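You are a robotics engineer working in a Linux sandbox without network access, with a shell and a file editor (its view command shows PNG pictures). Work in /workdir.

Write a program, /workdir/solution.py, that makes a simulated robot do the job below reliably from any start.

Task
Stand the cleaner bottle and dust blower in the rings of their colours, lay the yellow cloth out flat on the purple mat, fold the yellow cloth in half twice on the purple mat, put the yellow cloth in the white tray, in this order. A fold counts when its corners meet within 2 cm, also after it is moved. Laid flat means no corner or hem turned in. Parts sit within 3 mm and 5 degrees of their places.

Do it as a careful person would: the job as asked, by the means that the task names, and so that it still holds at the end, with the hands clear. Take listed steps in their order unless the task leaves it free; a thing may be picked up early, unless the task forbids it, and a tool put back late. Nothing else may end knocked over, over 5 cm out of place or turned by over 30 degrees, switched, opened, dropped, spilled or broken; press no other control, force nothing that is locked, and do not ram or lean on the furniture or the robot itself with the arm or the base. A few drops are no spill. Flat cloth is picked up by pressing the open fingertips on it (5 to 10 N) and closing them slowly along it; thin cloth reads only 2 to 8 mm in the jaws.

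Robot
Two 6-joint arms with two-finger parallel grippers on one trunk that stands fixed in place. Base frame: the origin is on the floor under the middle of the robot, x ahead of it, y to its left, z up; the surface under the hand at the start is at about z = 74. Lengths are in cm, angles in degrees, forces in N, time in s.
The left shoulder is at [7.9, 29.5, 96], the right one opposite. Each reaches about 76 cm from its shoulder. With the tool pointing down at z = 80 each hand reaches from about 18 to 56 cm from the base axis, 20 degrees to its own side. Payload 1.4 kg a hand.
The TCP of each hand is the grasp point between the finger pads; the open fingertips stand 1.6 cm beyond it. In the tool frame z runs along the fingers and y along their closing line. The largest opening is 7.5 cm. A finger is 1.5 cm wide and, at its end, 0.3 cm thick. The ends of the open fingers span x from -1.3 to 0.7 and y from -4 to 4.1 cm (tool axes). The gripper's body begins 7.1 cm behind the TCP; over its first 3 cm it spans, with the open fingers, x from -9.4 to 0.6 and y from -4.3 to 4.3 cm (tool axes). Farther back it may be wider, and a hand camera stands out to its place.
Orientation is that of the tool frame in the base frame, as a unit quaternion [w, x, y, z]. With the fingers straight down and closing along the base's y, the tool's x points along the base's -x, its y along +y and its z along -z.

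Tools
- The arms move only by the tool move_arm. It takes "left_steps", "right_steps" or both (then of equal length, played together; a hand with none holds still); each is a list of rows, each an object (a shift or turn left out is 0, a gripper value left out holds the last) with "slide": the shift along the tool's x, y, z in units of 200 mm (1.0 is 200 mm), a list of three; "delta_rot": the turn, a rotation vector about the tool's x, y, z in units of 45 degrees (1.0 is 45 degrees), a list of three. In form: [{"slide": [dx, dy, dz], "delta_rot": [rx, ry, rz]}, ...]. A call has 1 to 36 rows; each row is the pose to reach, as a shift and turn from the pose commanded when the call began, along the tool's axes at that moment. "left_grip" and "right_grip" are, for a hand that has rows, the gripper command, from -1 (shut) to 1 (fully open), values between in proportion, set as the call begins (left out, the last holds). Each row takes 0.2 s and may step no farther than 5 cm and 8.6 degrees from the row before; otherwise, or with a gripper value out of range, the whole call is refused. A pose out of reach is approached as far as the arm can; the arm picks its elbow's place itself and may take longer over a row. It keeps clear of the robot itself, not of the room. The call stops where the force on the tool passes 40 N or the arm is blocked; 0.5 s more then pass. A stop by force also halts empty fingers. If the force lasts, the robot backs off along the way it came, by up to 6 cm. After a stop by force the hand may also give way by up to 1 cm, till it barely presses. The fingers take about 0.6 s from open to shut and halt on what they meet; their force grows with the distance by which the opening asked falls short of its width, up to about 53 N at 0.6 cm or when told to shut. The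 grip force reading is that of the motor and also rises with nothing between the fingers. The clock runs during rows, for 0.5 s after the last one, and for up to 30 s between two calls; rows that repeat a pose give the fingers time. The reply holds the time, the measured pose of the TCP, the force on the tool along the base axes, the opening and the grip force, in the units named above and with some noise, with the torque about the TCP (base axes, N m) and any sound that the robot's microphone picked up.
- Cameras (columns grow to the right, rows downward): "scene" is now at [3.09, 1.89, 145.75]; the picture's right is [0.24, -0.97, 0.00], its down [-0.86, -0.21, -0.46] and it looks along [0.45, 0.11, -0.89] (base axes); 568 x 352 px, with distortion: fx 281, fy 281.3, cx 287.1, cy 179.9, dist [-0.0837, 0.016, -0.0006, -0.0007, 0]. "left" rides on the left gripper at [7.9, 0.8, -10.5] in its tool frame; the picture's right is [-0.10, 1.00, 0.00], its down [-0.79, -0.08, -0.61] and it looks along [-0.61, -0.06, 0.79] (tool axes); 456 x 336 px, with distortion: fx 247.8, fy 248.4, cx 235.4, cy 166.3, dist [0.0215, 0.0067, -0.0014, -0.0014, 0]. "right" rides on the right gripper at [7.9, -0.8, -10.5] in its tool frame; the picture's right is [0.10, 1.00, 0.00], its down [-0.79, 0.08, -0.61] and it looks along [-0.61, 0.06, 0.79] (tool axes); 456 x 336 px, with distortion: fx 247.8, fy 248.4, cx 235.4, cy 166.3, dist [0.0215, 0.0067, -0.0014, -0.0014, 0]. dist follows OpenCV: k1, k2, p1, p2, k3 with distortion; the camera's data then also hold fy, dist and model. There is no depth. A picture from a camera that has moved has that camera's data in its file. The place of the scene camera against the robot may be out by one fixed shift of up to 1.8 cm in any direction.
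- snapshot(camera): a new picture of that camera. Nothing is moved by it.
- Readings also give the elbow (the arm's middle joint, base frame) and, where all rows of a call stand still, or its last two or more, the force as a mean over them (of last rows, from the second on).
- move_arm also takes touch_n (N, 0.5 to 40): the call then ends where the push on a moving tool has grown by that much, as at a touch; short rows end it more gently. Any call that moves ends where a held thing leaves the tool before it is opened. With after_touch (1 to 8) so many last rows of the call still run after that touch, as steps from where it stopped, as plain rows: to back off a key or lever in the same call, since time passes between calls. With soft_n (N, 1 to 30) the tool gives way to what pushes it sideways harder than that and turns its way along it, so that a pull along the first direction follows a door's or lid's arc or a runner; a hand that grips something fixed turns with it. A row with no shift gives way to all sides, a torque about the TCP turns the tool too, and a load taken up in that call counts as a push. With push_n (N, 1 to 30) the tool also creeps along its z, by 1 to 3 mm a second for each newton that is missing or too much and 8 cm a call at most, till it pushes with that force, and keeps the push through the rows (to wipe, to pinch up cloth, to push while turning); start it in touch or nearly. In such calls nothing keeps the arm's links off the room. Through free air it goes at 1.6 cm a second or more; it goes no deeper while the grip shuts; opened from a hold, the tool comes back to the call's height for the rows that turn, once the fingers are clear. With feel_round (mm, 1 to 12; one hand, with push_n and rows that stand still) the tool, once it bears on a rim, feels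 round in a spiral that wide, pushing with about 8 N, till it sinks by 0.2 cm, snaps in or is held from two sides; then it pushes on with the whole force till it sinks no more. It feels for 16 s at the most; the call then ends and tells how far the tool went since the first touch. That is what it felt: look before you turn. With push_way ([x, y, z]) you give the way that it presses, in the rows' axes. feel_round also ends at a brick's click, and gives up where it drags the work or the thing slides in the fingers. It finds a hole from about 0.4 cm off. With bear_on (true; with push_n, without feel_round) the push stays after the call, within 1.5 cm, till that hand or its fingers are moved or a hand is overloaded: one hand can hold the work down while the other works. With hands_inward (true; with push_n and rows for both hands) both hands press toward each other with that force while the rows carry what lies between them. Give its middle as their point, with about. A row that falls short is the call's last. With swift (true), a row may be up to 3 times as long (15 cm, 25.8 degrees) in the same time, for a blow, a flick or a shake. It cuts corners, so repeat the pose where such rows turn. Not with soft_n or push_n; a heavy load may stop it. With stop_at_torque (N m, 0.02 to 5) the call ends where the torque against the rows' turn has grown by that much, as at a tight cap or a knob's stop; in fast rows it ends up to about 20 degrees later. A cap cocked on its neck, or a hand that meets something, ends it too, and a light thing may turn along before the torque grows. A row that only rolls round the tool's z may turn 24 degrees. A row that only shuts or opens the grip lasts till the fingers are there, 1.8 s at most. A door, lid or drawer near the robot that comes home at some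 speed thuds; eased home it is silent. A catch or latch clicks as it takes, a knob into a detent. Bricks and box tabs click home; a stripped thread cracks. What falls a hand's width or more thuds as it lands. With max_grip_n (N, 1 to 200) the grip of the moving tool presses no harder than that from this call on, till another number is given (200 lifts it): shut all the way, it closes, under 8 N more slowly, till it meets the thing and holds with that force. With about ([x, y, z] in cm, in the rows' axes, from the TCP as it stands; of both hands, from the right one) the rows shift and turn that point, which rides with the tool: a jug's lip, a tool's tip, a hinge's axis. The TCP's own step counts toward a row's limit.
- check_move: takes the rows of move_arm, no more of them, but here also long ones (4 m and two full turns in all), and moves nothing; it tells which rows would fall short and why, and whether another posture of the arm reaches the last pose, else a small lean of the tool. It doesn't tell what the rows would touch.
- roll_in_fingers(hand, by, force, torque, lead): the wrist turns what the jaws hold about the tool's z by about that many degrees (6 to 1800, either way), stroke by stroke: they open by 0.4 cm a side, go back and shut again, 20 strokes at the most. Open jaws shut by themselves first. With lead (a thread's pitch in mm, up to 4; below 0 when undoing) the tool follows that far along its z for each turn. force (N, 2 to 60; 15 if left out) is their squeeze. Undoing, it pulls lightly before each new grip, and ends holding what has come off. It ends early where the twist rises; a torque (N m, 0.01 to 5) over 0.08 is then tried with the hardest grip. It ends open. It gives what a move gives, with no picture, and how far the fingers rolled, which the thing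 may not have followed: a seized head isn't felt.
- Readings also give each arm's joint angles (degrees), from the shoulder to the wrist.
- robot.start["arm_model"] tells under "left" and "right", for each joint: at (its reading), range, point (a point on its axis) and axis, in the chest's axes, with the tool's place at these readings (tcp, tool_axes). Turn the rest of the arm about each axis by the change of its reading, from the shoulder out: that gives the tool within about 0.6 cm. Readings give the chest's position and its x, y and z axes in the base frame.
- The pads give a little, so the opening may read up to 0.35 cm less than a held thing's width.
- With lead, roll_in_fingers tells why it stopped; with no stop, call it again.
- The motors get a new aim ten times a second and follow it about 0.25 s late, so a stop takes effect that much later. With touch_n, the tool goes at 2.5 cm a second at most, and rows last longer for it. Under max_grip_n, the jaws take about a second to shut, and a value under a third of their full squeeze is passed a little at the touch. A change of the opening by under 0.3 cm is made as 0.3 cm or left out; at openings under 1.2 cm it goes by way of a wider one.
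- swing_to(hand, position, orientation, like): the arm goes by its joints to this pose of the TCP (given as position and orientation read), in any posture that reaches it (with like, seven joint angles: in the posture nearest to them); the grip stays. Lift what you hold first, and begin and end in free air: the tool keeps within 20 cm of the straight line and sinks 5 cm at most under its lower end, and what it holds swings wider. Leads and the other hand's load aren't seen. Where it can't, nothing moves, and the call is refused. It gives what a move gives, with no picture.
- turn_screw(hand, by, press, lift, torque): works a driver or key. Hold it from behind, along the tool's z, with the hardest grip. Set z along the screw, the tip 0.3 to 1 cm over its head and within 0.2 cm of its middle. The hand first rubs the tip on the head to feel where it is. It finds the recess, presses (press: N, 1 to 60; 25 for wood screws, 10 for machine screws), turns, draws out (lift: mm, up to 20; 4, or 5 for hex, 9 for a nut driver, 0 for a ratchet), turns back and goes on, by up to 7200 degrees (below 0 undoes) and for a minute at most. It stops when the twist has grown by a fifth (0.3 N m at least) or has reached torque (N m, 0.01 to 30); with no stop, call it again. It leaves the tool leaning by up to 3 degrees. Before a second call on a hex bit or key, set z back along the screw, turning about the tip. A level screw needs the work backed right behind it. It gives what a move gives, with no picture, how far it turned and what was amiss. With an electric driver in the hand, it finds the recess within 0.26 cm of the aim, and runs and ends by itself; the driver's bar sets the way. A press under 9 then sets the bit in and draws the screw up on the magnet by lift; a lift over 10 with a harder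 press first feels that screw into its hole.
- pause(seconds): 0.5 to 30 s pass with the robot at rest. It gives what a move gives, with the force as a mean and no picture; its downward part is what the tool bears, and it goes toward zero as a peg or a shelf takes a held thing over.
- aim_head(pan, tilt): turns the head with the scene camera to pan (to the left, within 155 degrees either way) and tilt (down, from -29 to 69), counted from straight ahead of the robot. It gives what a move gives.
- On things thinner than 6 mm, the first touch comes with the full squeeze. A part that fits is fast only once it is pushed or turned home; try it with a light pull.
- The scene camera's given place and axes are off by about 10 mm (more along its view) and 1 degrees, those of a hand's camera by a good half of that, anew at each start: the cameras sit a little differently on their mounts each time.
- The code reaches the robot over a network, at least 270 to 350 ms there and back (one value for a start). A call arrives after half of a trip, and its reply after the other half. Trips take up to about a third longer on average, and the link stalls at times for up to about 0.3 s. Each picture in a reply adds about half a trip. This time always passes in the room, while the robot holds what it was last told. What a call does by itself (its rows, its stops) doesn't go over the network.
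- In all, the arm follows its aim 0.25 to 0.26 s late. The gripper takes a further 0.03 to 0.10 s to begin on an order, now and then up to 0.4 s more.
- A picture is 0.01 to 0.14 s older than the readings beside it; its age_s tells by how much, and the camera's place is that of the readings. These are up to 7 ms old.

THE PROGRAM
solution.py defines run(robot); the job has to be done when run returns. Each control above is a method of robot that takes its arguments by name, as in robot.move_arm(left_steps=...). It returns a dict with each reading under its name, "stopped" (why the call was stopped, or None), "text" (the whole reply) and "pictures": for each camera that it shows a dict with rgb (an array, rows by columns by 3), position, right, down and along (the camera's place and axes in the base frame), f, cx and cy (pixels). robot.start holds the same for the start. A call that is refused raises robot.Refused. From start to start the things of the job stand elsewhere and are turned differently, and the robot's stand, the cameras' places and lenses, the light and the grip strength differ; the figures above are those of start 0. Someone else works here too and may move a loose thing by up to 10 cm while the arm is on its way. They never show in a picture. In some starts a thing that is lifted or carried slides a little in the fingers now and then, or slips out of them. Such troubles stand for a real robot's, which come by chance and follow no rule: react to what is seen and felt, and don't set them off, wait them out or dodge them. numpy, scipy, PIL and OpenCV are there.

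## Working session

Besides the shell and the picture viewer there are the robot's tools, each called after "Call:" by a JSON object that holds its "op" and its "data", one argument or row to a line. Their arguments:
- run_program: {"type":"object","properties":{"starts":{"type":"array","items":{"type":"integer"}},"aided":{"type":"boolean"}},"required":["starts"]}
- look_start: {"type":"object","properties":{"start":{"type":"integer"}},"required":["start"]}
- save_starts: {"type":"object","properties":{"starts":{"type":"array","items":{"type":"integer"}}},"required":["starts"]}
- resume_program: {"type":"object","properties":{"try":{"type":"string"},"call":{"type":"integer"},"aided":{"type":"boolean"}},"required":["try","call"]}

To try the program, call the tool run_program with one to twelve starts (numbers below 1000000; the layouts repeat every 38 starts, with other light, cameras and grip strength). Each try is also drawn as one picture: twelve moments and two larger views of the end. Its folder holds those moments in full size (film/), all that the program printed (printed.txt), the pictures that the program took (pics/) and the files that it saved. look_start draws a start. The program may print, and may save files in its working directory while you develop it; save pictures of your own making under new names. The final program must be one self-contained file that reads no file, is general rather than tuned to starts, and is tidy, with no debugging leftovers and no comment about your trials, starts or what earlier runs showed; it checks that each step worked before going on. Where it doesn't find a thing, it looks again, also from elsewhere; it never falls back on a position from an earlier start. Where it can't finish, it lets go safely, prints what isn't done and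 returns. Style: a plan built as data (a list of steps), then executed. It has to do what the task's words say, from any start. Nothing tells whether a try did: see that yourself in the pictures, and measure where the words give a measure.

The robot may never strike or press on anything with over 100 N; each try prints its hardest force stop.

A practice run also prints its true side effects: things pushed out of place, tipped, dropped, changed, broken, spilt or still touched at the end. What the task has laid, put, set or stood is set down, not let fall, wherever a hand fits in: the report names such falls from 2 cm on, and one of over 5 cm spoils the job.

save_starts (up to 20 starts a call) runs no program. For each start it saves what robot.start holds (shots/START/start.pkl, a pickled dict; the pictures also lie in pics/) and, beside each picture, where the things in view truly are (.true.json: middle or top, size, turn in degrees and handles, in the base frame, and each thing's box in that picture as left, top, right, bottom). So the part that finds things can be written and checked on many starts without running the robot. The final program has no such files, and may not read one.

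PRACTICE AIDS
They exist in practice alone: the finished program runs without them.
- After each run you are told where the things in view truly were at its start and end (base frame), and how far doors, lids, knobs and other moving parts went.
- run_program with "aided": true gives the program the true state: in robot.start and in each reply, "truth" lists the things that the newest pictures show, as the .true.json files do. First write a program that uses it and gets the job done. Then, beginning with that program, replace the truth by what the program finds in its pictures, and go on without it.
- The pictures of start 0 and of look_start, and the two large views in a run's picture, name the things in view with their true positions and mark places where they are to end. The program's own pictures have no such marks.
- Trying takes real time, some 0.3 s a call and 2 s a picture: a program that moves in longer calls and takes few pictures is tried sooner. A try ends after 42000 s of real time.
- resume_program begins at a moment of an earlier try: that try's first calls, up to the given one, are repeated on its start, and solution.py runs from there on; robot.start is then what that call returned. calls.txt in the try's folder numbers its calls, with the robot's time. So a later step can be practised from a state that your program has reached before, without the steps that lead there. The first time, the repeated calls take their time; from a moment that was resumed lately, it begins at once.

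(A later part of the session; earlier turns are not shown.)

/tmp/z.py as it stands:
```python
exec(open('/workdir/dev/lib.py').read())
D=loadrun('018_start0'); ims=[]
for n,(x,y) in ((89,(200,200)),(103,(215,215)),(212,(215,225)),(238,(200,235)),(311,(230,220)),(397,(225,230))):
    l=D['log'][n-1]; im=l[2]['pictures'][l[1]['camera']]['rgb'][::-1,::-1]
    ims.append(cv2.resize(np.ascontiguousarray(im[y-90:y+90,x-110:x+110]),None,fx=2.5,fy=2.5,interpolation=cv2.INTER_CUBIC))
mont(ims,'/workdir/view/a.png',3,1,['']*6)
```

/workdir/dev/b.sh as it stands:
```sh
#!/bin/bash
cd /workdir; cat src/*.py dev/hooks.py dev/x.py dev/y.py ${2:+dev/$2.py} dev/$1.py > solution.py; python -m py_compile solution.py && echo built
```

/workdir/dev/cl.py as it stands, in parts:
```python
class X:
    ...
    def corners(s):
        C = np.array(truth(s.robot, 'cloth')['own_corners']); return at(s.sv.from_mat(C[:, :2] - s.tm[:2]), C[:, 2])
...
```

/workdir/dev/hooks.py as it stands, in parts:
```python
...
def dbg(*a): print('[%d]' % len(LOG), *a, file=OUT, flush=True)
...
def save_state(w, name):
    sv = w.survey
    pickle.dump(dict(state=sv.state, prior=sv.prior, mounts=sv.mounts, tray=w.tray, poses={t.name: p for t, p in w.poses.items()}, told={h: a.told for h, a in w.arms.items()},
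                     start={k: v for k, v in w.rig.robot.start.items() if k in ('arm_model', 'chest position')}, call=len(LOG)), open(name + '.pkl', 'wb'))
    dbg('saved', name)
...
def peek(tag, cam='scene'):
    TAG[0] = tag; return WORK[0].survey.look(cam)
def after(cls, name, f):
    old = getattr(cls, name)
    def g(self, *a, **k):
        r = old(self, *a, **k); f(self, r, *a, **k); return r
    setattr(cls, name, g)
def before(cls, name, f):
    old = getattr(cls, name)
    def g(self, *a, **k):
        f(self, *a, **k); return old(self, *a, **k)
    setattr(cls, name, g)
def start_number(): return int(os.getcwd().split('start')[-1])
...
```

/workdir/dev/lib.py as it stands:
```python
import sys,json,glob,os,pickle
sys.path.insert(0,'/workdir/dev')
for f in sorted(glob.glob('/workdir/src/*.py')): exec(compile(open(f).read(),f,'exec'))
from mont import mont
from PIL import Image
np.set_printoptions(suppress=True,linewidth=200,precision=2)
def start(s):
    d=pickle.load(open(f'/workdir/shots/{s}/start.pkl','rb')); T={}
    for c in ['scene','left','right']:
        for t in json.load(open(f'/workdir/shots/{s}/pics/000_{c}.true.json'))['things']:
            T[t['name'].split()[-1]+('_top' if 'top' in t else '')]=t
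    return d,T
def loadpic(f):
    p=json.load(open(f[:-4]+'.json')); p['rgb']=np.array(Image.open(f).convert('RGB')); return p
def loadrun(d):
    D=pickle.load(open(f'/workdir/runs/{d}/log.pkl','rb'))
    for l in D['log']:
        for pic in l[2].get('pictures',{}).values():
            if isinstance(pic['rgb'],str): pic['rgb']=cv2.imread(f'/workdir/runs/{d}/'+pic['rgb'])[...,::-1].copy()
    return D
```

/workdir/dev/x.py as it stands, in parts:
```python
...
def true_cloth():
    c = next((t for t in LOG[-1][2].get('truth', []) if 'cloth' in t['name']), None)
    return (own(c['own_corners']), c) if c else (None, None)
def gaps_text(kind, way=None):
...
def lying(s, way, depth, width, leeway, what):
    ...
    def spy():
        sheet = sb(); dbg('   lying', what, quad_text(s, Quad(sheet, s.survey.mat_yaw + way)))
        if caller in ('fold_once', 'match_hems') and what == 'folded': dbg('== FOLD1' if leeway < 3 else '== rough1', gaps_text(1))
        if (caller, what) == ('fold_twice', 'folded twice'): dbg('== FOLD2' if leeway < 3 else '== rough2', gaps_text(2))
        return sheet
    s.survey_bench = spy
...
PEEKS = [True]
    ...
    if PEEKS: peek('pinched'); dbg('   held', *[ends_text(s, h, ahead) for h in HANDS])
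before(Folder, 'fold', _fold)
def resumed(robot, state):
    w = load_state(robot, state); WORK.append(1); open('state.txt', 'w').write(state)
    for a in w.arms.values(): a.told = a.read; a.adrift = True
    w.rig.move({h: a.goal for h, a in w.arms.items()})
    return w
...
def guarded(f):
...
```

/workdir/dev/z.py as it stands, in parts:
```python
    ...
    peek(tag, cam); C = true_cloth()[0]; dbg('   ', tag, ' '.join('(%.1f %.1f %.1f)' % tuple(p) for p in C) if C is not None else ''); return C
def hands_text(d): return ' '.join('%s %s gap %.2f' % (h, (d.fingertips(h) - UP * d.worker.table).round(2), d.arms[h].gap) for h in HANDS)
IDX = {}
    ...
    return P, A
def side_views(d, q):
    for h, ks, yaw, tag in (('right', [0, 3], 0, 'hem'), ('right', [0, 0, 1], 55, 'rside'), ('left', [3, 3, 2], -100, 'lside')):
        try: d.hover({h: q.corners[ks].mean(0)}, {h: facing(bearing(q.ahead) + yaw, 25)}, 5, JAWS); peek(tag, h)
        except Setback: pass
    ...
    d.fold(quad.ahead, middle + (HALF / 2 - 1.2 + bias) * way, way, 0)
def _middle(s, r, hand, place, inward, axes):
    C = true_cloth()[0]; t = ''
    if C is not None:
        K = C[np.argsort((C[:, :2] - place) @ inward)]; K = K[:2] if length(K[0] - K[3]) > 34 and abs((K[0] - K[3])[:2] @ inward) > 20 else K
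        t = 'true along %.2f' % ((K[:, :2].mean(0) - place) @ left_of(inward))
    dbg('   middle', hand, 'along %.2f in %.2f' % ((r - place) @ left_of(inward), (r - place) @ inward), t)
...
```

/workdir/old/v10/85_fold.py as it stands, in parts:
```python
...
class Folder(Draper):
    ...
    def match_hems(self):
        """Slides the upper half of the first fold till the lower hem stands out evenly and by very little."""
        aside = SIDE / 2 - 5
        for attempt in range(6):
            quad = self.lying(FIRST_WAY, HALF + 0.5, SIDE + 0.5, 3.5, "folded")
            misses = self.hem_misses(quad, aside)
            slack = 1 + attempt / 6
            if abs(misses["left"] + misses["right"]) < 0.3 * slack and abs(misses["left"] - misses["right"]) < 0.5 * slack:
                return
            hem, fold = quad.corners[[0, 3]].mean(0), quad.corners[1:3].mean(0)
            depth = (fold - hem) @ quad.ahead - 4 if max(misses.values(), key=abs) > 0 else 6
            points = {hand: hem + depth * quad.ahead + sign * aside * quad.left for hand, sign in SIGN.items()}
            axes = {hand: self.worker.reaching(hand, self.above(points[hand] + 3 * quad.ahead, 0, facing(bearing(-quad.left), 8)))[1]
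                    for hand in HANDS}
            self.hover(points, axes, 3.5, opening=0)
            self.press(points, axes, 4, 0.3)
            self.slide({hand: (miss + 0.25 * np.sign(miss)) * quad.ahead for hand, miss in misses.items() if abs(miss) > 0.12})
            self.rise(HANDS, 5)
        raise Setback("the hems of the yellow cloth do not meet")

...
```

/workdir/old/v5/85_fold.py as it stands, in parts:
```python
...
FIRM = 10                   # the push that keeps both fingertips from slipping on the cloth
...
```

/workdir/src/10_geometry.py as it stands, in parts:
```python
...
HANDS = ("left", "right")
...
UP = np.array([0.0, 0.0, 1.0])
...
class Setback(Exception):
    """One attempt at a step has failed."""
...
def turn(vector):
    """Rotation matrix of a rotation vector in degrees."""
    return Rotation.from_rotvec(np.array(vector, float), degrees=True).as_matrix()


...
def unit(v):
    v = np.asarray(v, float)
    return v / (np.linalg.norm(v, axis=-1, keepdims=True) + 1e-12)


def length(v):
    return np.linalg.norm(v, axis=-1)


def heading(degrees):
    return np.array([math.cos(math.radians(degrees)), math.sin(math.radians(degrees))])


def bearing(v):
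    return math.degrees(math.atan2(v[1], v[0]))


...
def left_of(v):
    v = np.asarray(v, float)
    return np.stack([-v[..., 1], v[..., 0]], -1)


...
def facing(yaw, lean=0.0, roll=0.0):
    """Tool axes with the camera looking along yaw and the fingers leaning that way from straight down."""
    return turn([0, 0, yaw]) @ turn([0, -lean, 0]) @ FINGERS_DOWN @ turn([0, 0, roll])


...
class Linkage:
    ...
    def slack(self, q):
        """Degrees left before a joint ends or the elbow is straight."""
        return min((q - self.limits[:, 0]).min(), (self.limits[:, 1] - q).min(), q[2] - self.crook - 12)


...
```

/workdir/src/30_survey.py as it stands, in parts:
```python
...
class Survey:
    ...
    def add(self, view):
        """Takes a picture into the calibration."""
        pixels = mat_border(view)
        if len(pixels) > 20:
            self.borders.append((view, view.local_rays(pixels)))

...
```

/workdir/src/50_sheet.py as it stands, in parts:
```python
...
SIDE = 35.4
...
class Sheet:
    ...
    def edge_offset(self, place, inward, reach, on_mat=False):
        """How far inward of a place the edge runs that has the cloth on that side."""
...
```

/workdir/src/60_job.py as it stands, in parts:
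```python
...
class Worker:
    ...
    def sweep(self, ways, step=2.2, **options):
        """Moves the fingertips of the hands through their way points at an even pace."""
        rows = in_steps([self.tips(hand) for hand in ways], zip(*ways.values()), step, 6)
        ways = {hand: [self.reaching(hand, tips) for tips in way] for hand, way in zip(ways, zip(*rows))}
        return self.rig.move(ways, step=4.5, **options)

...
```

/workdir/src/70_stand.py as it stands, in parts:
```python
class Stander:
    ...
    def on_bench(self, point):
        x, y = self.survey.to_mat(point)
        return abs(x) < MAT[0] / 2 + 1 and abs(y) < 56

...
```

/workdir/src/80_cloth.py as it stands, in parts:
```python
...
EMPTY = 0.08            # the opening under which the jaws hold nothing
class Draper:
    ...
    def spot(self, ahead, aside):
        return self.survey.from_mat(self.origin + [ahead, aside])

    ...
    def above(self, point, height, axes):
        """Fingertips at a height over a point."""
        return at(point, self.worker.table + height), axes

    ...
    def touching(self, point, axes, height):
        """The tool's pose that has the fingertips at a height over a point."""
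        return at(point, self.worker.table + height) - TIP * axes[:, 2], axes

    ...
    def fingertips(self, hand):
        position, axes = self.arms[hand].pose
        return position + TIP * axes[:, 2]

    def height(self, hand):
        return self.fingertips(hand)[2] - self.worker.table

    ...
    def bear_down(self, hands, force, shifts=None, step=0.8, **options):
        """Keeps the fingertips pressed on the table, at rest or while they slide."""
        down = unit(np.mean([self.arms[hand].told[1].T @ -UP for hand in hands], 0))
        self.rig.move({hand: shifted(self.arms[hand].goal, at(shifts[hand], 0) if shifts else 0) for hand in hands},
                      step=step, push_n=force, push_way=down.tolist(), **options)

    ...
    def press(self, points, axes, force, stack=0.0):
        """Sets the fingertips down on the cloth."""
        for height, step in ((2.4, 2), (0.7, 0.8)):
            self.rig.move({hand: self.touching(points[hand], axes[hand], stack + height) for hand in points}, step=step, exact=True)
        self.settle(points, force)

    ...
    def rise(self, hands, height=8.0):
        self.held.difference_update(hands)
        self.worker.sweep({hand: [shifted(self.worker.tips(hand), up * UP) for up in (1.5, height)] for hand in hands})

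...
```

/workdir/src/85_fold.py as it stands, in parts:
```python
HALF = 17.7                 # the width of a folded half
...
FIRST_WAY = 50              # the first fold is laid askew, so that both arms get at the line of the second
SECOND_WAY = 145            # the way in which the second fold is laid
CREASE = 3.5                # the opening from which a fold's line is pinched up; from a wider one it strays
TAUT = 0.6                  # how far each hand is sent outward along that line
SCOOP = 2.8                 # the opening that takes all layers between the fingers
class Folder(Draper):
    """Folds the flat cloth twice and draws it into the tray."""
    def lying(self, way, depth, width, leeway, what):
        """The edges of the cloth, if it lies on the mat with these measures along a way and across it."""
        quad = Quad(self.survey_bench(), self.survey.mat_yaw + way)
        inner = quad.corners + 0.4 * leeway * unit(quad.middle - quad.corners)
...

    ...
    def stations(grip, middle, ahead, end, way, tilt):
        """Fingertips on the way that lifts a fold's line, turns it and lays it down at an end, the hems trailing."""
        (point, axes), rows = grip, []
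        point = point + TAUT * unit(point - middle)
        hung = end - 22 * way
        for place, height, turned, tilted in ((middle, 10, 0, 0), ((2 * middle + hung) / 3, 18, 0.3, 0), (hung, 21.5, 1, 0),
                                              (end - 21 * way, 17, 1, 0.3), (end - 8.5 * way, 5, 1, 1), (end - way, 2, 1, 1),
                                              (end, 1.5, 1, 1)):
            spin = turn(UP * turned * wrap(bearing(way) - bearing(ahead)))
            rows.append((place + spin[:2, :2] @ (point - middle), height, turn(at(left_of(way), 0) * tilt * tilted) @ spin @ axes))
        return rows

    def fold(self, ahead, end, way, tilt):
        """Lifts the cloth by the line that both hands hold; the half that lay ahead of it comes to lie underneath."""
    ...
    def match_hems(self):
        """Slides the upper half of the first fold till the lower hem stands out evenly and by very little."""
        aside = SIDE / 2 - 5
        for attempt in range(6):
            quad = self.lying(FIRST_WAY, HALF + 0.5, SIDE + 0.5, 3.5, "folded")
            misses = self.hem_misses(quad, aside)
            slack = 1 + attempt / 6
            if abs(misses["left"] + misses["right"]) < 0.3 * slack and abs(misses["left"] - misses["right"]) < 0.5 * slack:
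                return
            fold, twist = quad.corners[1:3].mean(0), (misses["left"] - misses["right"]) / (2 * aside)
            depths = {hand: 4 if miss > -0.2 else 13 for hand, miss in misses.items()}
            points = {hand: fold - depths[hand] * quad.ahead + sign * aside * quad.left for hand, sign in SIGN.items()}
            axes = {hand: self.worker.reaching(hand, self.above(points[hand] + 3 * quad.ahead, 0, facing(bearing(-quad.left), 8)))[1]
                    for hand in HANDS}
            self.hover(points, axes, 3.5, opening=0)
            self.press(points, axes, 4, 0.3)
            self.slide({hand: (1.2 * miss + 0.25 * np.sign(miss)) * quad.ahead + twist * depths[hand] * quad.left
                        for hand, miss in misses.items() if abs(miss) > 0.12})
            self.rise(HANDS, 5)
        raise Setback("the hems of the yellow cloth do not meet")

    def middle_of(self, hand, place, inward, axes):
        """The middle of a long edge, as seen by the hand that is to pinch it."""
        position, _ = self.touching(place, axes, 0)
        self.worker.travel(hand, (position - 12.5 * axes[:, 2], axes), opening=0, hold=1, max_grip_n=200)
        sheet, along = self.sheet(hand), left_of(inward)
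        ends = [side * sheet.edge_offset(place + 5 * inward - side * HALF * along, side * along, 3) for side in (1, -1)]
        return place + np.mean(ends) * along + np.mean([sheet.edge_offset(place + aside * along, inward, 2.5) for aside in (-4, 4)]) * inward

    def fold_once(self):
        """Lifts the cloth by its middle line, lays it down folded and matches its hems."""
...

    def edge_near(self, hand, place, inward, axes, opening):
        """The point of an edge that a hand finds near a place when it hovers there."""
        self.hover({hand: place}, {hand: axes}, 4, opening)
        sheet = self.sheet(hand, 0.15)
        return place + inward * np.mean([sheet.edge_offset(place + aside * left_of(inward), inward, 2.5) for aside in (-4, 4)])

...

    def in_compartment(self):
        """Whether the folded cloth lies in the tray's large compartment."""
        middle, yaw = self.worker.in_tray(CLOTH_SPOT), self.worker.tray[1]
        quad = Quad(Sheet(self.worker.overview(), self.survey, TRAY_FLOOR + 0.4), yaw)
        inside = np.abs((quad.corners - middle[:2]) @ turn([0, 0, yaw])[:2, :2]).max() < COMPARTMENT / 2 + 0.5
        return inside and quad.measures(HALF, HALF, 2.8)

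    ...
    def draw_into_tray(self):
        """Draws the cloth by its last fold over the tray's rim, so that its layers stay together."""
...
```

```bash
cd /workdir; mkdir -p old/v11; cp src/*.py old/v11/
python - <<'E'
p='src/85_fold.py'; s=open(p).read()
s=s.replace("""                                              (end - 21 * way, 17, 1, 0.3), (end - 8.5 * way, 5, 1, 1), (end - way, 2, 1, 1),
                                              (end, 1.5, 1, 1)):""","""                                              (hung, 17.3, 1, 0.3), (end - 14.5 * way, 14.5, 1, 0.7), (end - 8 * way, 9.5, 1, 1),
                                              (end - 3.5 * way, 4.5, 1, 1), (end - way, 2, 1, 1), (end, 1.5, 1, 1)):""")
s=s.replace("(1.2 * miss + 0.25","(miss + 0.25")
s=s.replace("TAUT = 0.6 ","TAUT = 0.8 ")
a=s.index("    def edge_near"); b=s.index("    def in_compartment")
s=s[:a]+'''    def press_inside(self, hand, edge, inward, axes, depth, leeway):
        """Sets the fingertips' lowest corners down at a depth inside of an edge, and anew where the camera shows that they miss it."""
        heel, along, aim = 0.7 * np.sign(-axes[2, 0]) * axes[:, 0], left_of(inward), edge + depth * inward
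        for attempt in range(4):
            self.worker.sweep({hand: [self.above(aim - heel[:2], 3.5, axes)]}, opening=CREASE, hold=1)
            self.press({hand: aim - heel[:2]}, {hand: axes}, 5, 0.3)
            place = self.fingertips(hand) + heel
            sheet = self.sheet(hand, place[2] - self.worker.table)
            miss = np.array([depth + sheet.edge_offset(place[:2], inward, 2.5), (edge - place[:2]) @ along])
            if (np.abs(miss) < np.array([leeway, 0.25]) * (1 + attempt / 4)).all() or attempt == 3:
                return miss
            aim = aim + 0.8 * miss @ [inward, along]
            self.rise([hand], 2)

    def pinch_layers(self, hand, place, inward, axes, depth, leeway):
        """Pinches both layers of the strip in the middle of an edge."""
        edge = self.middle_of(hand, place, inward, axes)
        for deeper in (0, leeway, 2 * leeway):
            self.press_inside(hand, edge, inward, axes, depth + deeper, leeway)
            self.bear_down([hand], FIRM, hold=2)
            self.bear_down([hand], FIRM, hold=7, opening=0)
            if self.arms[hand].gap >= EMPTY:
                return self.held.add(hand)
            self.rise([hand], 2)
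        raise Setback("the fingers came up empty")

    def fold_twice(self):
        """Pinches the strip across its middle, at the lower hem that stands out and at the fold, and lays it down by that line."""
        quad = self.lying(FIRST_WAY, HALF, SIDE, 1.7, "folded")
        yaw, spine = bearing(quad.ahead), quad.corners[1:3].mean(0)
        self.pinch_layers("right", quad.corners[[0, 3]].mean(0), quad.ahead, facing(yaw, 30), 0.27, 0.11)
        axes = max(facing(yaw, -20), facing(yaw + 180, 20), key=lambda axes: min(self.arms["left"].slack(self.touching(spine, axes, 4)), 4))
        self.pinch_layers("left", spine, -quad.ahead, axes, 0.7, 0.3)
        end = self.spot(41, min(self.robot_line + 6, self.tray_side - 22))
        self.fold(quad.left, end, heading(self.survey.mat_yaw + SECOND_WAY), 30)
        self.lying(SECOND_WAY, HALF, HALF, 2.2, "folded twice")

'''+s[b:]
s=s.replace("""        position, _ = self.touching(place, axes, 0)
""","""        position, _ = self.touching(place + 6 * inward * (axes[:2, 0] @ inward > 0), axes, 0)
""")
open(p,'w').write(s)
E
grep -n "" dev/y.py | sed -n '1,20p' | cut -c1-100 | tail -4
# keep only the hooks of y.py that are still in use
head -20 dev/y.py > dev/y2.py; cp dev/y.py dev/y_old.py; mv dev/y2.py dev/y.py; tail -3 dev/y.py | cut -c1-150; cat dev/rp.py | cut -c1-200; cat dev/s.sh; sed -n 1,60p src/30_survey.py
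```

```text
17:    end = end or (33 if way < 0 else 50); top = end - way * (17.7 + drag)
18:    d.carry(st((x0, y0, 10, 0), ((x0 + top) / 2, 0, lift, 0.2), (top - 2 * way, 0, lift, 0.2)), s
19:    dbg('hanging', corners_now(d, 'hang').round(1).tolist())
20:    d.carry(st((top, 0, 17, 0.2), (top + way * 13, 0, 5, 0.2), (end - way, 0, 2, 0.2), (end, 0, 1
    d.carry(st((x0, y0, 10, 0), ((x0 + top) / 2, 0, lift, 0.2), (top - 2 * way, 0, lift, 0.2)), step=2, hold=2)
    dbg('hanging', corners_now(d, 'hang').round(1).tolist())
    d.carry(st((top, 0, 17, 0.2), (top + way * 13, 0, 5, 0.2), (end - way, 0, 2, 0.2), (end, 0, 1.5, 0)), step=1.6, hold=1)
# replay helpers: views from a run's log with the calibration of a saved state
exec(open('/workdir/dev/lib.py').read())
class Fake:
    def __init__(s,st): s.start=st
def worker_of(run,state):
    D=loadrun(run); S=pickle.load(open('/workdir/runs/'+state+'.pkl','rb')); st=dict(D['start']); st.update(S['start'])
    w=Worker(Fake(st)); sv=w.survey; sv.state,sv.prior,sv.mounts,w.tray=S['state'],S['prior'],S['mounts'],S['tray']
    for t in RINGS:
        if t.name in S['poses']: w.poses[t]=S['poses'][t.name]
    for h,a in w.arms.items(): a.offsets=sv.state[sv.PARTS[h]][:6]
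    return w,D
def view_at(w,D,n):
    L=D['log']; r=next((l[2] for l in L[:n][::-1] if 'left_position' in l[2]),None)
    if r:
        for a in w.arms.values(): a.take(r); a.told=a.read
    c=L[n-1][1]['camera']; return w.survey.view(c,L[n-1][2]['pictures'][c])
#!/bin/bash
# one-line story of each run of a batch
for r in $(ls -d /workdir/runs/$1_*); do echo "$(basename $r): $(grep -E '^\[[0-9]+\] (-- (trail|lay|fetch|open|stretch|smooth|put_down|fold|draw)|== (FLAT|FOLD|TRAY|END)|TROUBLE|CRASH| *!! SETBACK|  <(rough|stretched|smoothed))' $r/dbg.txt | sed -E 's/^\[([0-9]+)\] +<(rough|stretched|smoothed)> t=[0-9]+ open ([0-9.]+) top ([0-9.]+).*/=\3@\1/; s/^\[[0-9]+\] +//; s/-- //; s/ \(\)//; s/ t=[0-9]+.*//; s/lay_roughly/R/; s/open_out.*/OPEN/; s/trail/T/; s/ done//; s/stretch \[([0-9]), ([0-9])\]/s\1\2/; s/lay \((-?)1.00, ([0-9.]+), (F|T)[a-z]+\)/Z\1[\2\3]/; s/!! SETBACK (the yellow cloth )?/!!/' | tr '\n' ' ' | cut -c1-${2:-600})"; done


# ---------------------------------------------------------------- calibration against the mat

MAT = np.array([69.2, 49.2])                    # depth and width
TIP_SEEN = np.array([0.62, 3.95, 1.32])        # the corner of an open finger that its camera sees as its end


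def mat_border(view):
    """Pixels where the purple meets its pale border."""
    mask = cv2.morphologyEx(view.colour("purple").astype(np.uint8), cv2.MORPH_OPEN, np.ones((3, 3)))
    green = view.smooth[..., 1]
    found = [np.zeros((0, 2))]
    for outline in outlines(mask, 300):
        pixels, normals = outline[::4], outward(outline)[::4]
        edge, rise = steepest(green, pixels, normals, 3)
        inside, outside = sample(green, edge - 3 * normals), sample(green, edge + 1.5 * normals)
        keep = view.shows(edge, 5) & (rise > 0.07 * inside) & (outside > 1.2 * inside)
        keep &= sample(view.saturation, edge + 1.5 * normals) < 0.3
        found.append(edge[keep])
    return np.vstack(found)


def finger_ends(views):
    """The ends of both open fingers, which stay dark while the room behind them changes."""
    light = np.mean([view.value for view in views], 0)
    floor = np.percentile(light[230:], 30)
    mask = cv2.morphologyEx((light < (floor + np.median(light[60:200])) / 2).astype(np.uint8), cv2.MORPH_OPEN, np.ones((3, 3)))
    count, labels, stats, _ = cv2.connectedComponentsWithStats(mask[:235])
    fingers = sorted((k for k in range(1, count) if stats[k, 1] + stats[k, 3] == 235), key=lambda k: -stats[k, 4])[:2]
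    ends = []
    for k in sorted(fingers, key=lambda k: stats[k, 0]):
        v = stats[k, 1]
        u = int(np.flatnonzero(labels[v] == k).mean())
        if not (90 < v < 200 and 100 < u < 370):
            return None
        patch = cv2.resize(light[v - 8:v + 16, u - 12:u + 12], None, fx=4, fy=4, interpolation=cv2.INTER_CUBIC)
        shape = outlines(patch < (np.median(patch[:16]) + np.percentile(patch[-24:], 10)) / 2)
        if not shape:
            return None
        ends.append((shape[0][shape[0][:, 1] <= shape[0][:, 1].min() + 5].mean(0) + 0.5) / 4 - 0.5 + [u - 12, v - 8])
    return np.array(ends) if len(ends) == 2 else None


class Survey:
    """Finds the joints' offsets, the cameras' mounts and the mat's place from pictures of its border."""

    PARTS = {"left": slice(0, 12), "right": slice(12, 24), "scene": slice(24, 33), "mat": slice(33, 37)}
    ARM_SPREAD = [1.0, 1.0, 1.5, 2.0, 2.0, 2.0, 0.6, 0.6, 0.8, 0.7, 0.7, 0.7]
    SPREAD = np.array(ARM_SPREAD * 2 + [0.8, 0.8, 1.2, 1.0, 1.0, 1.0, 1.0, 1.0, 1.0] + [30, 30, 30, 0.3])

    def __init__(self, rig):
        self.rig = rig
        self.state = np.zeros(37)
        self.prior = np.zeros(37)
        self.state[36] = self.prior[36] = 74.0
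        self.borders = []
        self.fingers = {}
        self.mounts = {}
```

```bash
cd /workdir; grep -n "^def corners_now\|^def true_quad" dev/y_old.py; head -c 300 dev/y_old.py; grep -n "hem_misses\|def _sight" dev/x.py | cut -c1-60
```

```text
1:def corners_now(d, tag='c'):
3:def true_quad(d):
def corners_now(d, tag='c'):
    peek(tag); return true_cloth()[0]
def true_quad(d):
    C = corners_now(d)[:, :2]; m = C.mean(0)
    return C[[np.argmax((C - m) @ heading(a)) for a in (-135, -45, 45, 135)]]
def mid_fold(d, P, way=-1, inset=1.5, lean=8, lift=20.5, end=None, drag=4, opening=4.5, forc85:after(Folder, 'hem_misses', lambda s, r, *a: dbg('   miss
92:def _sight(s, r, hand, thing, hold, spot=None):
```

```bash
cd /workdir; cat > dev/y.py <<'E'
def corners_now(d, tag='c'):
    peek(tag); return true_cloth()[0]
IDX = {}
def hands_text(d): return ' '.join('%s %s gap %.2f' % (h, (d.fingertips(h) - UP * d.worker.table).round(2), d.arms[h].gap) for h in HANDS)
def name_corners(d):
    C = d.on_bench(true_cloth()[0]); m = C.mean(0)
    for k, p in enumerate(C): IDX['TB'[int(p[0] > m[0])] + 'RL'[int(p[1] > m[1])]] = k
    dbg('corners', IDX)
def layers(tag):
    C = true_cloth()[0]
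    if C is None or len(IDX) < 4: return
    P = {n: C[k, :2] for n, k in IDX.items()}; left = unit(P['BL'] - P['BR']); A = np.c_[-left_of(left), left]
    dbg('>> %s L %s R %s lens T %.1f B %.1f z %s' % (tag, (P['TL'] - P['BL']) @ A, (P['TR'] - P['BR']) @ A, length(P['TL'] - P['TR']), length(P['BL'] - P['BR']), C[[IDX[n] for n in ('TL', 'BL', 'TR', 'BR')], 2]))
    return P, A
def packet(tag, way):
    C = true_cloth()[0]
    if C is None or len(IDX) < 4: return
    C = C[[IDX[n] for n in ('TL', 'BL', 'BR', 'TR')]]; Q = (C - C[0] * [1, 1, 0]) @ turn([0, 0, way]) * [-1, 1, 1]
    dbg('>> %s max %.2f' % (tag, length(C[:, None] - C).max()), ' '.join('(%.1f %.1f %.1f)' % tuple(p) for p in Q))
def _middle(s, r, hand, place, inward, axes):
    C = true_cloth()[0]; t = ''
    if C is not None:
        K = C[np.argsort((C[:, :2] - place) @ inward)]; K = K[:2] if length(K[0] - K[3]) > 34 and abs((K[0] - K[3])[:2] @ inward) > 20 else K
        t = 'true along %.2f' % ((K[:, :2].mean(0) - place) @ left_of(inward))
    dbg('   middle', hand, 'along %.2f in %.2f' % ((r - place) @ left_of(inward), (r - place) @ inward), t)
after(Folder, 'middle_of', _middle)
_lying2 = Folder.lying
def lying(s, way, depth, width, leeway, what):
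    try: return _lying2(s, way, depth, width, leeway, what)
    finally:
        if what == 'flat' and true_cloth()[0] is not None: name_corners(s)
        elif what == 'folded': layers('strip')
        elif what == 'folded twice': packet('PACKET', s.survey.mat_yaw + SECOND_WAY)
Folder.lying = lying
after(Folder, 'in_compartment', lambda s, r: packet('TRAY', s.worker.tray[1] + 90))
def _pressed(s, r, points, axes, *a):
    if isinstance(s, Folder): dbg('   pressed', *['%s off %s h %.2f' % (h, (s.fingertips(h)[:2] - p) @ axes[h][:2, :2], s.height(h)) for h, p in points.items()])
after(Draper, 'press', _pressed)
after(Folder, 'press_inside', lambda s, r, h, *a: dbg('   inside', h, 'miss', r))
def _carried(s, r, ways, **k):
    if not (isinstance(s, Folder) and PEEKS): return
    caller = sys._getframe(2).f_code.co_name
    if caller == 'fold':
        f = sys._getframe(2).f_locals; peek('carried')
        if f['tilt']: packet('carried', bearing(f['way']))
        else: layers('carried')
        dbg('     ', hands_text(s))
    else: peek('drawn'); packet('drawn', s.worker.tray[1] + 90)
after(Draper, 'carry', _carried)
def _scooped(s, r, q):
    if PEEKS: peek('scooped', 'left'); packet('scooped', bearing(q.ahead))
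after(Folder, 'scoop', _scooped)
def _layers(s, r, h, *a):
    if PEEKS: peek('layers', h); layers('pinched ' + h)
after(Folder, 'pinch_layers', _layers)
E
python - <<'E'
import re
p='/workdir/dev/z.py'; s=open(p).read()
a=s.index("def hands_text"); b=s.index("def side_views"); c=s.index("def _middle")
open(p,'w').write(s[:a]+s[b:c])
p='/workdir/dev/x.py'; s=open(p).read()
s=s.replace("before(Folder, 'fold', _fold)\n","")
s=s.replace("""        if caller in ('fold_once', 'match_hems') and what == 'folded': dbg('== FOLD1' if leeway < 3 else '== rough1', gaps_text(1))
        if (caller, what) == ('fold_twice', 'folded twice'): dbg('== FOLD2' if leeway < 3 else '== rough2', gaps_text(2))
""","")
open(p,'w').write(s)
E
cat > dev/e97.py <<'E'
def go(robot):
    w = resumed(robot, '120_start%d/stood' % start_number()); d = Folder(w)
    d.fold_once(); save_state(w, 'strip'); d.fold_twice(); save_state(w, 'packet'); d.draw_into_tray()
run = guarded(go)
E
bash dev/b.sh e97
```

```text
built
```

Call:
{"op": "resume_program", "data": {
  "try": "120_start4",
  "call": 212,
  "aided": true
}}

```text
start 4: the program ran to its end; ended at 741 s after 130 calls; force stops 0; side effects: clean cloth is still touched; picture: runs/136_start4/film.png
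truly, at the start (base frame, cm): blue screen cleaner bottle middle [49.1, 24.4, 81.2], turned 36.0 degrees; red dust blower middle [50.1, 7.2, 80.4], turned 51.0 degrees; yellow cloth middle [43.5, -26.6, 75.7], its own corners [[40.3, -21.2, 74.1], [33.9, -28.8, 74.3], [50.4, -29.6, 74.1], [47.3, -19.0, 74.1]], 27% lying open; purple mat top [54.6, 8.6, 74.0], turned -90.0 degrees; white tray top [36.8, 46.9, 74.4], turned -90.0 degrees; white tray middle [40.6, 46.9, 75.8], turned -90.0 degrees; red-taped hard disk middle [37.6, 74.8, 79.6], turned -90.0 degrees; disk holder middle [37.6, 74.8, 75.6], turned -90.0 degrees
truly, at the end (base frame, cm): blue screen cleaner bottle middle [53.0, 51.9, 81.6], turned 69.0 degrees; red dust blower middle [53.0, 42.1, 80.8], turned 93.0 degrees; yellow cloth middle [44.2, 6.8, 74.8], its own corners [[53.4, -10.6, 74.4], [48.9, -9.2, 74.9], [26.5, 11.9, 74.3], [26.1, 10.7, 74.3]], 46% lying open; purple mat top [54.6, 8.6, 74.0], turned -90.0 degrees; white tray middle [40.6, 46.9, 75.8], turned -90.0 degrees
```

```bash
cd /workdir; cut -c1-200 runs/136_start4/dbg.txt | grep -v "^\[[0-9]*\]   <"
```

```text
[1] -- fold_once () t=494
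[2]    lying flat ang [ 97.  99. 105. 104.] tipsides [34.8 34.4 34.5 35.3] sides [35.4 35.2 35.  36. ] ragged 0.5 blunt [0.2 0.4 0.5 0.8] mid [43.1  0.3] yaw 2
[2] corners {'BR': 0, 'TR': 1, 'TL': 2, 'BL': 3}
[4]    middle left along -0.24 in 0.19 true along -0.03
[6]    middle right along 0.27 in 0.49 true along 0.38
[12]    pressed left off [-0.02  0.14] h -0.11 right off [-0.03 -0.03] h 0.13
[14]    pinched left [42.3 16.3] yaw -89 lean 8 gap 0.27 right [ 43.4 -15.5] yaw 91 lean 8 gap 0.24
[16] >> carried L [-1.81  0.53] R [-3.11  1.24] lens T 34.5 B 35.2 z [5.3 5.4 5.5 6.9]
[16]       left [20.28  3.27 21.74] gap 0.27 right [ 44.18 -18.22  21.43] gap 0.24
[18] >> carried L [-0.56  1.58] R [-4.43  2.05] lens T 35.4 B 35.7 z [0.3 0.1 0.7 0.3]
[18]       left [34.06 20.35  1.67] gap 0.27 right [58.57 -1.9   1.62] gap 0.24
[23]    lying folded ang [102.  80. 102. 104.] tipsides [18.3 36.  17.6 35.1] sides [19.5 36.  17.7 36.4] ragged 0.9 blunt [1.3 0.  0.2 0.6] mid [40.8  0.5] yaw 47
[23] >> strip L [-0.56  1.58] R [-4.48  2.13] lens T 35.4 B 35.8 z [0.3 0.1 0.8 0.3]
[25]    misses L 1.01 R 4.52
[31]    pressed left off [ 0.02 -0.12] h 0.09 right off [ 0.14 -0.09] h 0.30
[31]    slide right [54. -4.] by [3.7 3.1] left [35. 13.] by [1.3 0.5]
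[32]    REACH right hand row 7 (row 7: the arm can't take that pose from this posture; short by 0.7 cm and 0.0 degrees)
[33]    REACH right hand row 1 (row 1: the arm can't take that pose from this posture; short by 1.8 cm and 5.0 degrees)
[34]    REACH right hand row 1 (row 1: the arm can't take that pose from this posture; short by 1.6 cm and 4.0 degrees)
[35]    REACH right hand row 1 (row 1: the arm can't take that pose from this posture; short by 1.6 cm and 4.0 degrees)
[37]    REACH right hand row 1 (row 1: joint 3 at its end (1 is at the shoulder); short by 0.1 cm and 0.0 degrees)
[40]    lying folded ang [125.  89. 102. 102.] tipsides [17.5 34.8 17.3 35. ] sides [17.9 34.9 18.1 36.8] ragged 1.2 blunt [1.8 0.4 0.3 0.8] mid [41.7  1.1] yaw 49
[40] >> strip L [0.02 1.14] R [-2.36  1.47] lens T 35.3 B 35.6 z [0.3 0.3 0.3 0.4]
[42]    misses L 1.82 R 1.38
[49]    pressed left off [ 0.05 -0.18] h 0.10 right off [0.   0.08] h 0.38
[49]    slide right [54. -3.] by [1.  1.3] left [35. 13.] by [1.3 1.6]
[56]    lying folded ang [127.  94. 104. 113.] tipsides [17.6 34.7 16.3 35.1] sides [18.3 34.8 17.6 37.2] ragged 1.3 blunt [1.9 0.2 0.5 0.9] mid [42.1  1.8] yaw 47
[56] >> strip L [0.86 1.33] R [-2.23  1.67] lens T 35.5 B 35.7 z [0.4 0.3 0.4 0.3]
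[58]    misses L 0.80 R 2.25
[64]    pressed left off [ 0.11 -0.13] h 0.08 right off [0.14 0.05] h 0.35
[64]    slide right [54. -3.] by [1.9 1.6] left [36. 14.] by [0.9 0.6]
[72]    lying folded ang [ 98.  94. 102. 117.] tipsides [16.5 34.9 17.1 35.1] sides [17.5 34.8 17.8 36.4] ragged 0.9 blunt [0.7 0.1 0.1 1.3] mid [42.6  2.3] yaw 51
[72] >> strip L [1.22 0.72] R [0.14 1.26] lens T 35.1 B 35.7 z [0.3 0.3 1.7 0.4]
[74]    misses L -0.05 R 0.35
[76]    lying folded ang [ 98.  94. 102. 117.] tipsides [16.5 34.9 17.1 35. ] sides [17.5 34.8 17.8 36.4] ragged 0.9 blunt [0.8 0.1 0.1 1.3] mid [42.6  2.3] yaw 51
[76] >> strip L [1.22 0.72] R [0.14 1.26] lens T 35.1 B 35.7 z [0.3 0.3 1.7 0.4]
[76] saved strip
[76] -- fold_twice () t=654
[77]    lying folded ang [ 98.  94. 102. 117.] tipsides [16.5 34.9 17.1 35. ] sides [17.5 34.8 17.8 36.4] ragged 0.9 blunt [0.8 0.1 0.1 1.3] mid [42.6  2.3] yaw 51
[77] >> strip L [1.22 0.72] R [0.14 1.26] lens T 35.1 B 35.7 z [0.3 0.3 1.7 0.4]
[79]    middle right along 0.39 in 0.16 true along 0.00
[83]    pressed right off [-0.04 -0.04] h 0.67
[90]    pressed right off [ 0.07 -0.03] h 0.62
[97]    pressed right off [-0.04  0.03] h 0.71
[104]    pressed right off [-0.03 -0.06] h 0.66
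[105]    inside right miss [0.02 0.08]
[107]    layers right gap 0.17
[108] >> pinched right L [0.98 0.53] R [-1.7   4.53] lens T 31.3 B 35.2 z [0.3 0.3 0.8 0.5]
[110]    middle left along -0.35 in 0.43 true along -1.01
[115]    pressed left off [ 0.1  -0.13] h 0.14
[116]    inside left miss [-0.04 -0.13]
[119]    STOPPED stopped in row 2 (left hand): the held thing left the tool; the commanded pose is now the measured one
[124]    pressed left off [-0.01 -0.21] h 0.15
[125]    inside left miss [ 0.09 -0.21]
[127]    layers left gap 0.24
[128] >> pinched left L [1.13 0.51] R [-1.82  4.42] lens T 31.5 B 35.2 z [0.4 0.3 0.9 0.4]
[129]    STOPPED stopped in row 3 (right hand): the held thing left the tool; the commanded pose is now the measured one
[129]   !! SETBACK the yellow cloth did not come along carry<g<fold<fold_twice
[129] TROUBLE the yellow cloth did not come along
[130] == END t=741
```

```bash
cd /workdir; cut -c1-200 runs/135_start4/dbg.txt | grep -v "^\[[0-9]*\]   <" | head -24; python dev/tv.py x.85 c6 mark 136_start4:16,18,23,25,72,74,79,84,105,108,110,116
```

```text
[1] -- fold_once () t=494
[2]    lying flat ang [ 97.  99. 105. 104.] tipsides [34.8 34.4 34.5 35.3] sides [35.4 35.2 35.  36. ] ragged 0.5 blunt [0.2 0.4 0.5 0.8] mid [43.1  0.3] yaw 2
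[2] corners {'BR': 0, 'TR': 1, 'TL': 2, 'BL': 3}
[4]    middle left along -0.24 in 0.18 true along -0.03
[6]    middle right along 0.24 in 0.48 true along 0.38
[14]    pinched left [42.3 16.4] yaw -89 lean 8 gap 0.20 right [ 43.5 -15.5] yaw 91 lean 8 gap 0.24
[21]    lying folded ang [115.  85. 102. 103.] tipsides [17.4 35.4 17.6 35. ] sides [18.1 35.2 18.  36.6] ragged 1.0 blunt [1.4 0.6 0.2 0.7] mid [40.7  0.4] yaw 46
[21] >> strip L [-1.17  0.56] R [-1.79  0.94] lens T 35.3 B 35.7 z [0.5 0.1 0.6 0.2]
[23]    misses L 1.55 R 1.79
[29]    slide right [53. -5.] by [1.7 1.7] left [35. 13.] by [1.5 1.5]
[37]    lying folded ang [102.  95. 103. 113.] tipsides [16.1 35.2 16.9 35.5] sides [17.6 35.2 17.6 36.4] ragged 0.7 blunt [0.8 0.3 0.3 1.1] mid [41.5  1.3] yaw 48
[37] >> strip L [0.67 0.6 ] R [-0.09  1.  ] lens T 35.3 B 35.7 z [0.4 0.3 1.4 0.4]
[39]    misses L 0.20 R 0.55
[46]    slide right [54. -4.] by [0.7 0.6] left [35. 13.] by [0.4 0.3]
[53]    lying folded ang [102.  93. 102. 112.] tipsides [16.8 35.2 16.8 35.5] sides [17.9 35.2 17.4 36.3] ragged 0.7 blunt [0.8 0.1 0.2 1.1] mid [41.6  1.3] yaw 48
[53] >> strip L [0.59 0.54] R [0.47 0.97] lens T 35.3 B 35.7 z [0.3 0.3 1.3 0.3]
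[55]    misses L 0.15 R -0.05
[57]    lying folded ang [101.  93. 102. 112.] tipsides [16.8 35.2 16.8 35.5] sides [17.9 35.1 17.4 36.3] ragged 0.7 blunt [0.8 0.1 0.2 1.1] mid [41.6  1.3] yaw 48
[57] >> strip L [0.59 0.54] R [0.47 0.97] lens T 35.3 B 35.7 z [0.3 0.3 1.3 0.3]
[57] saved strip
[57] == END t=620
```

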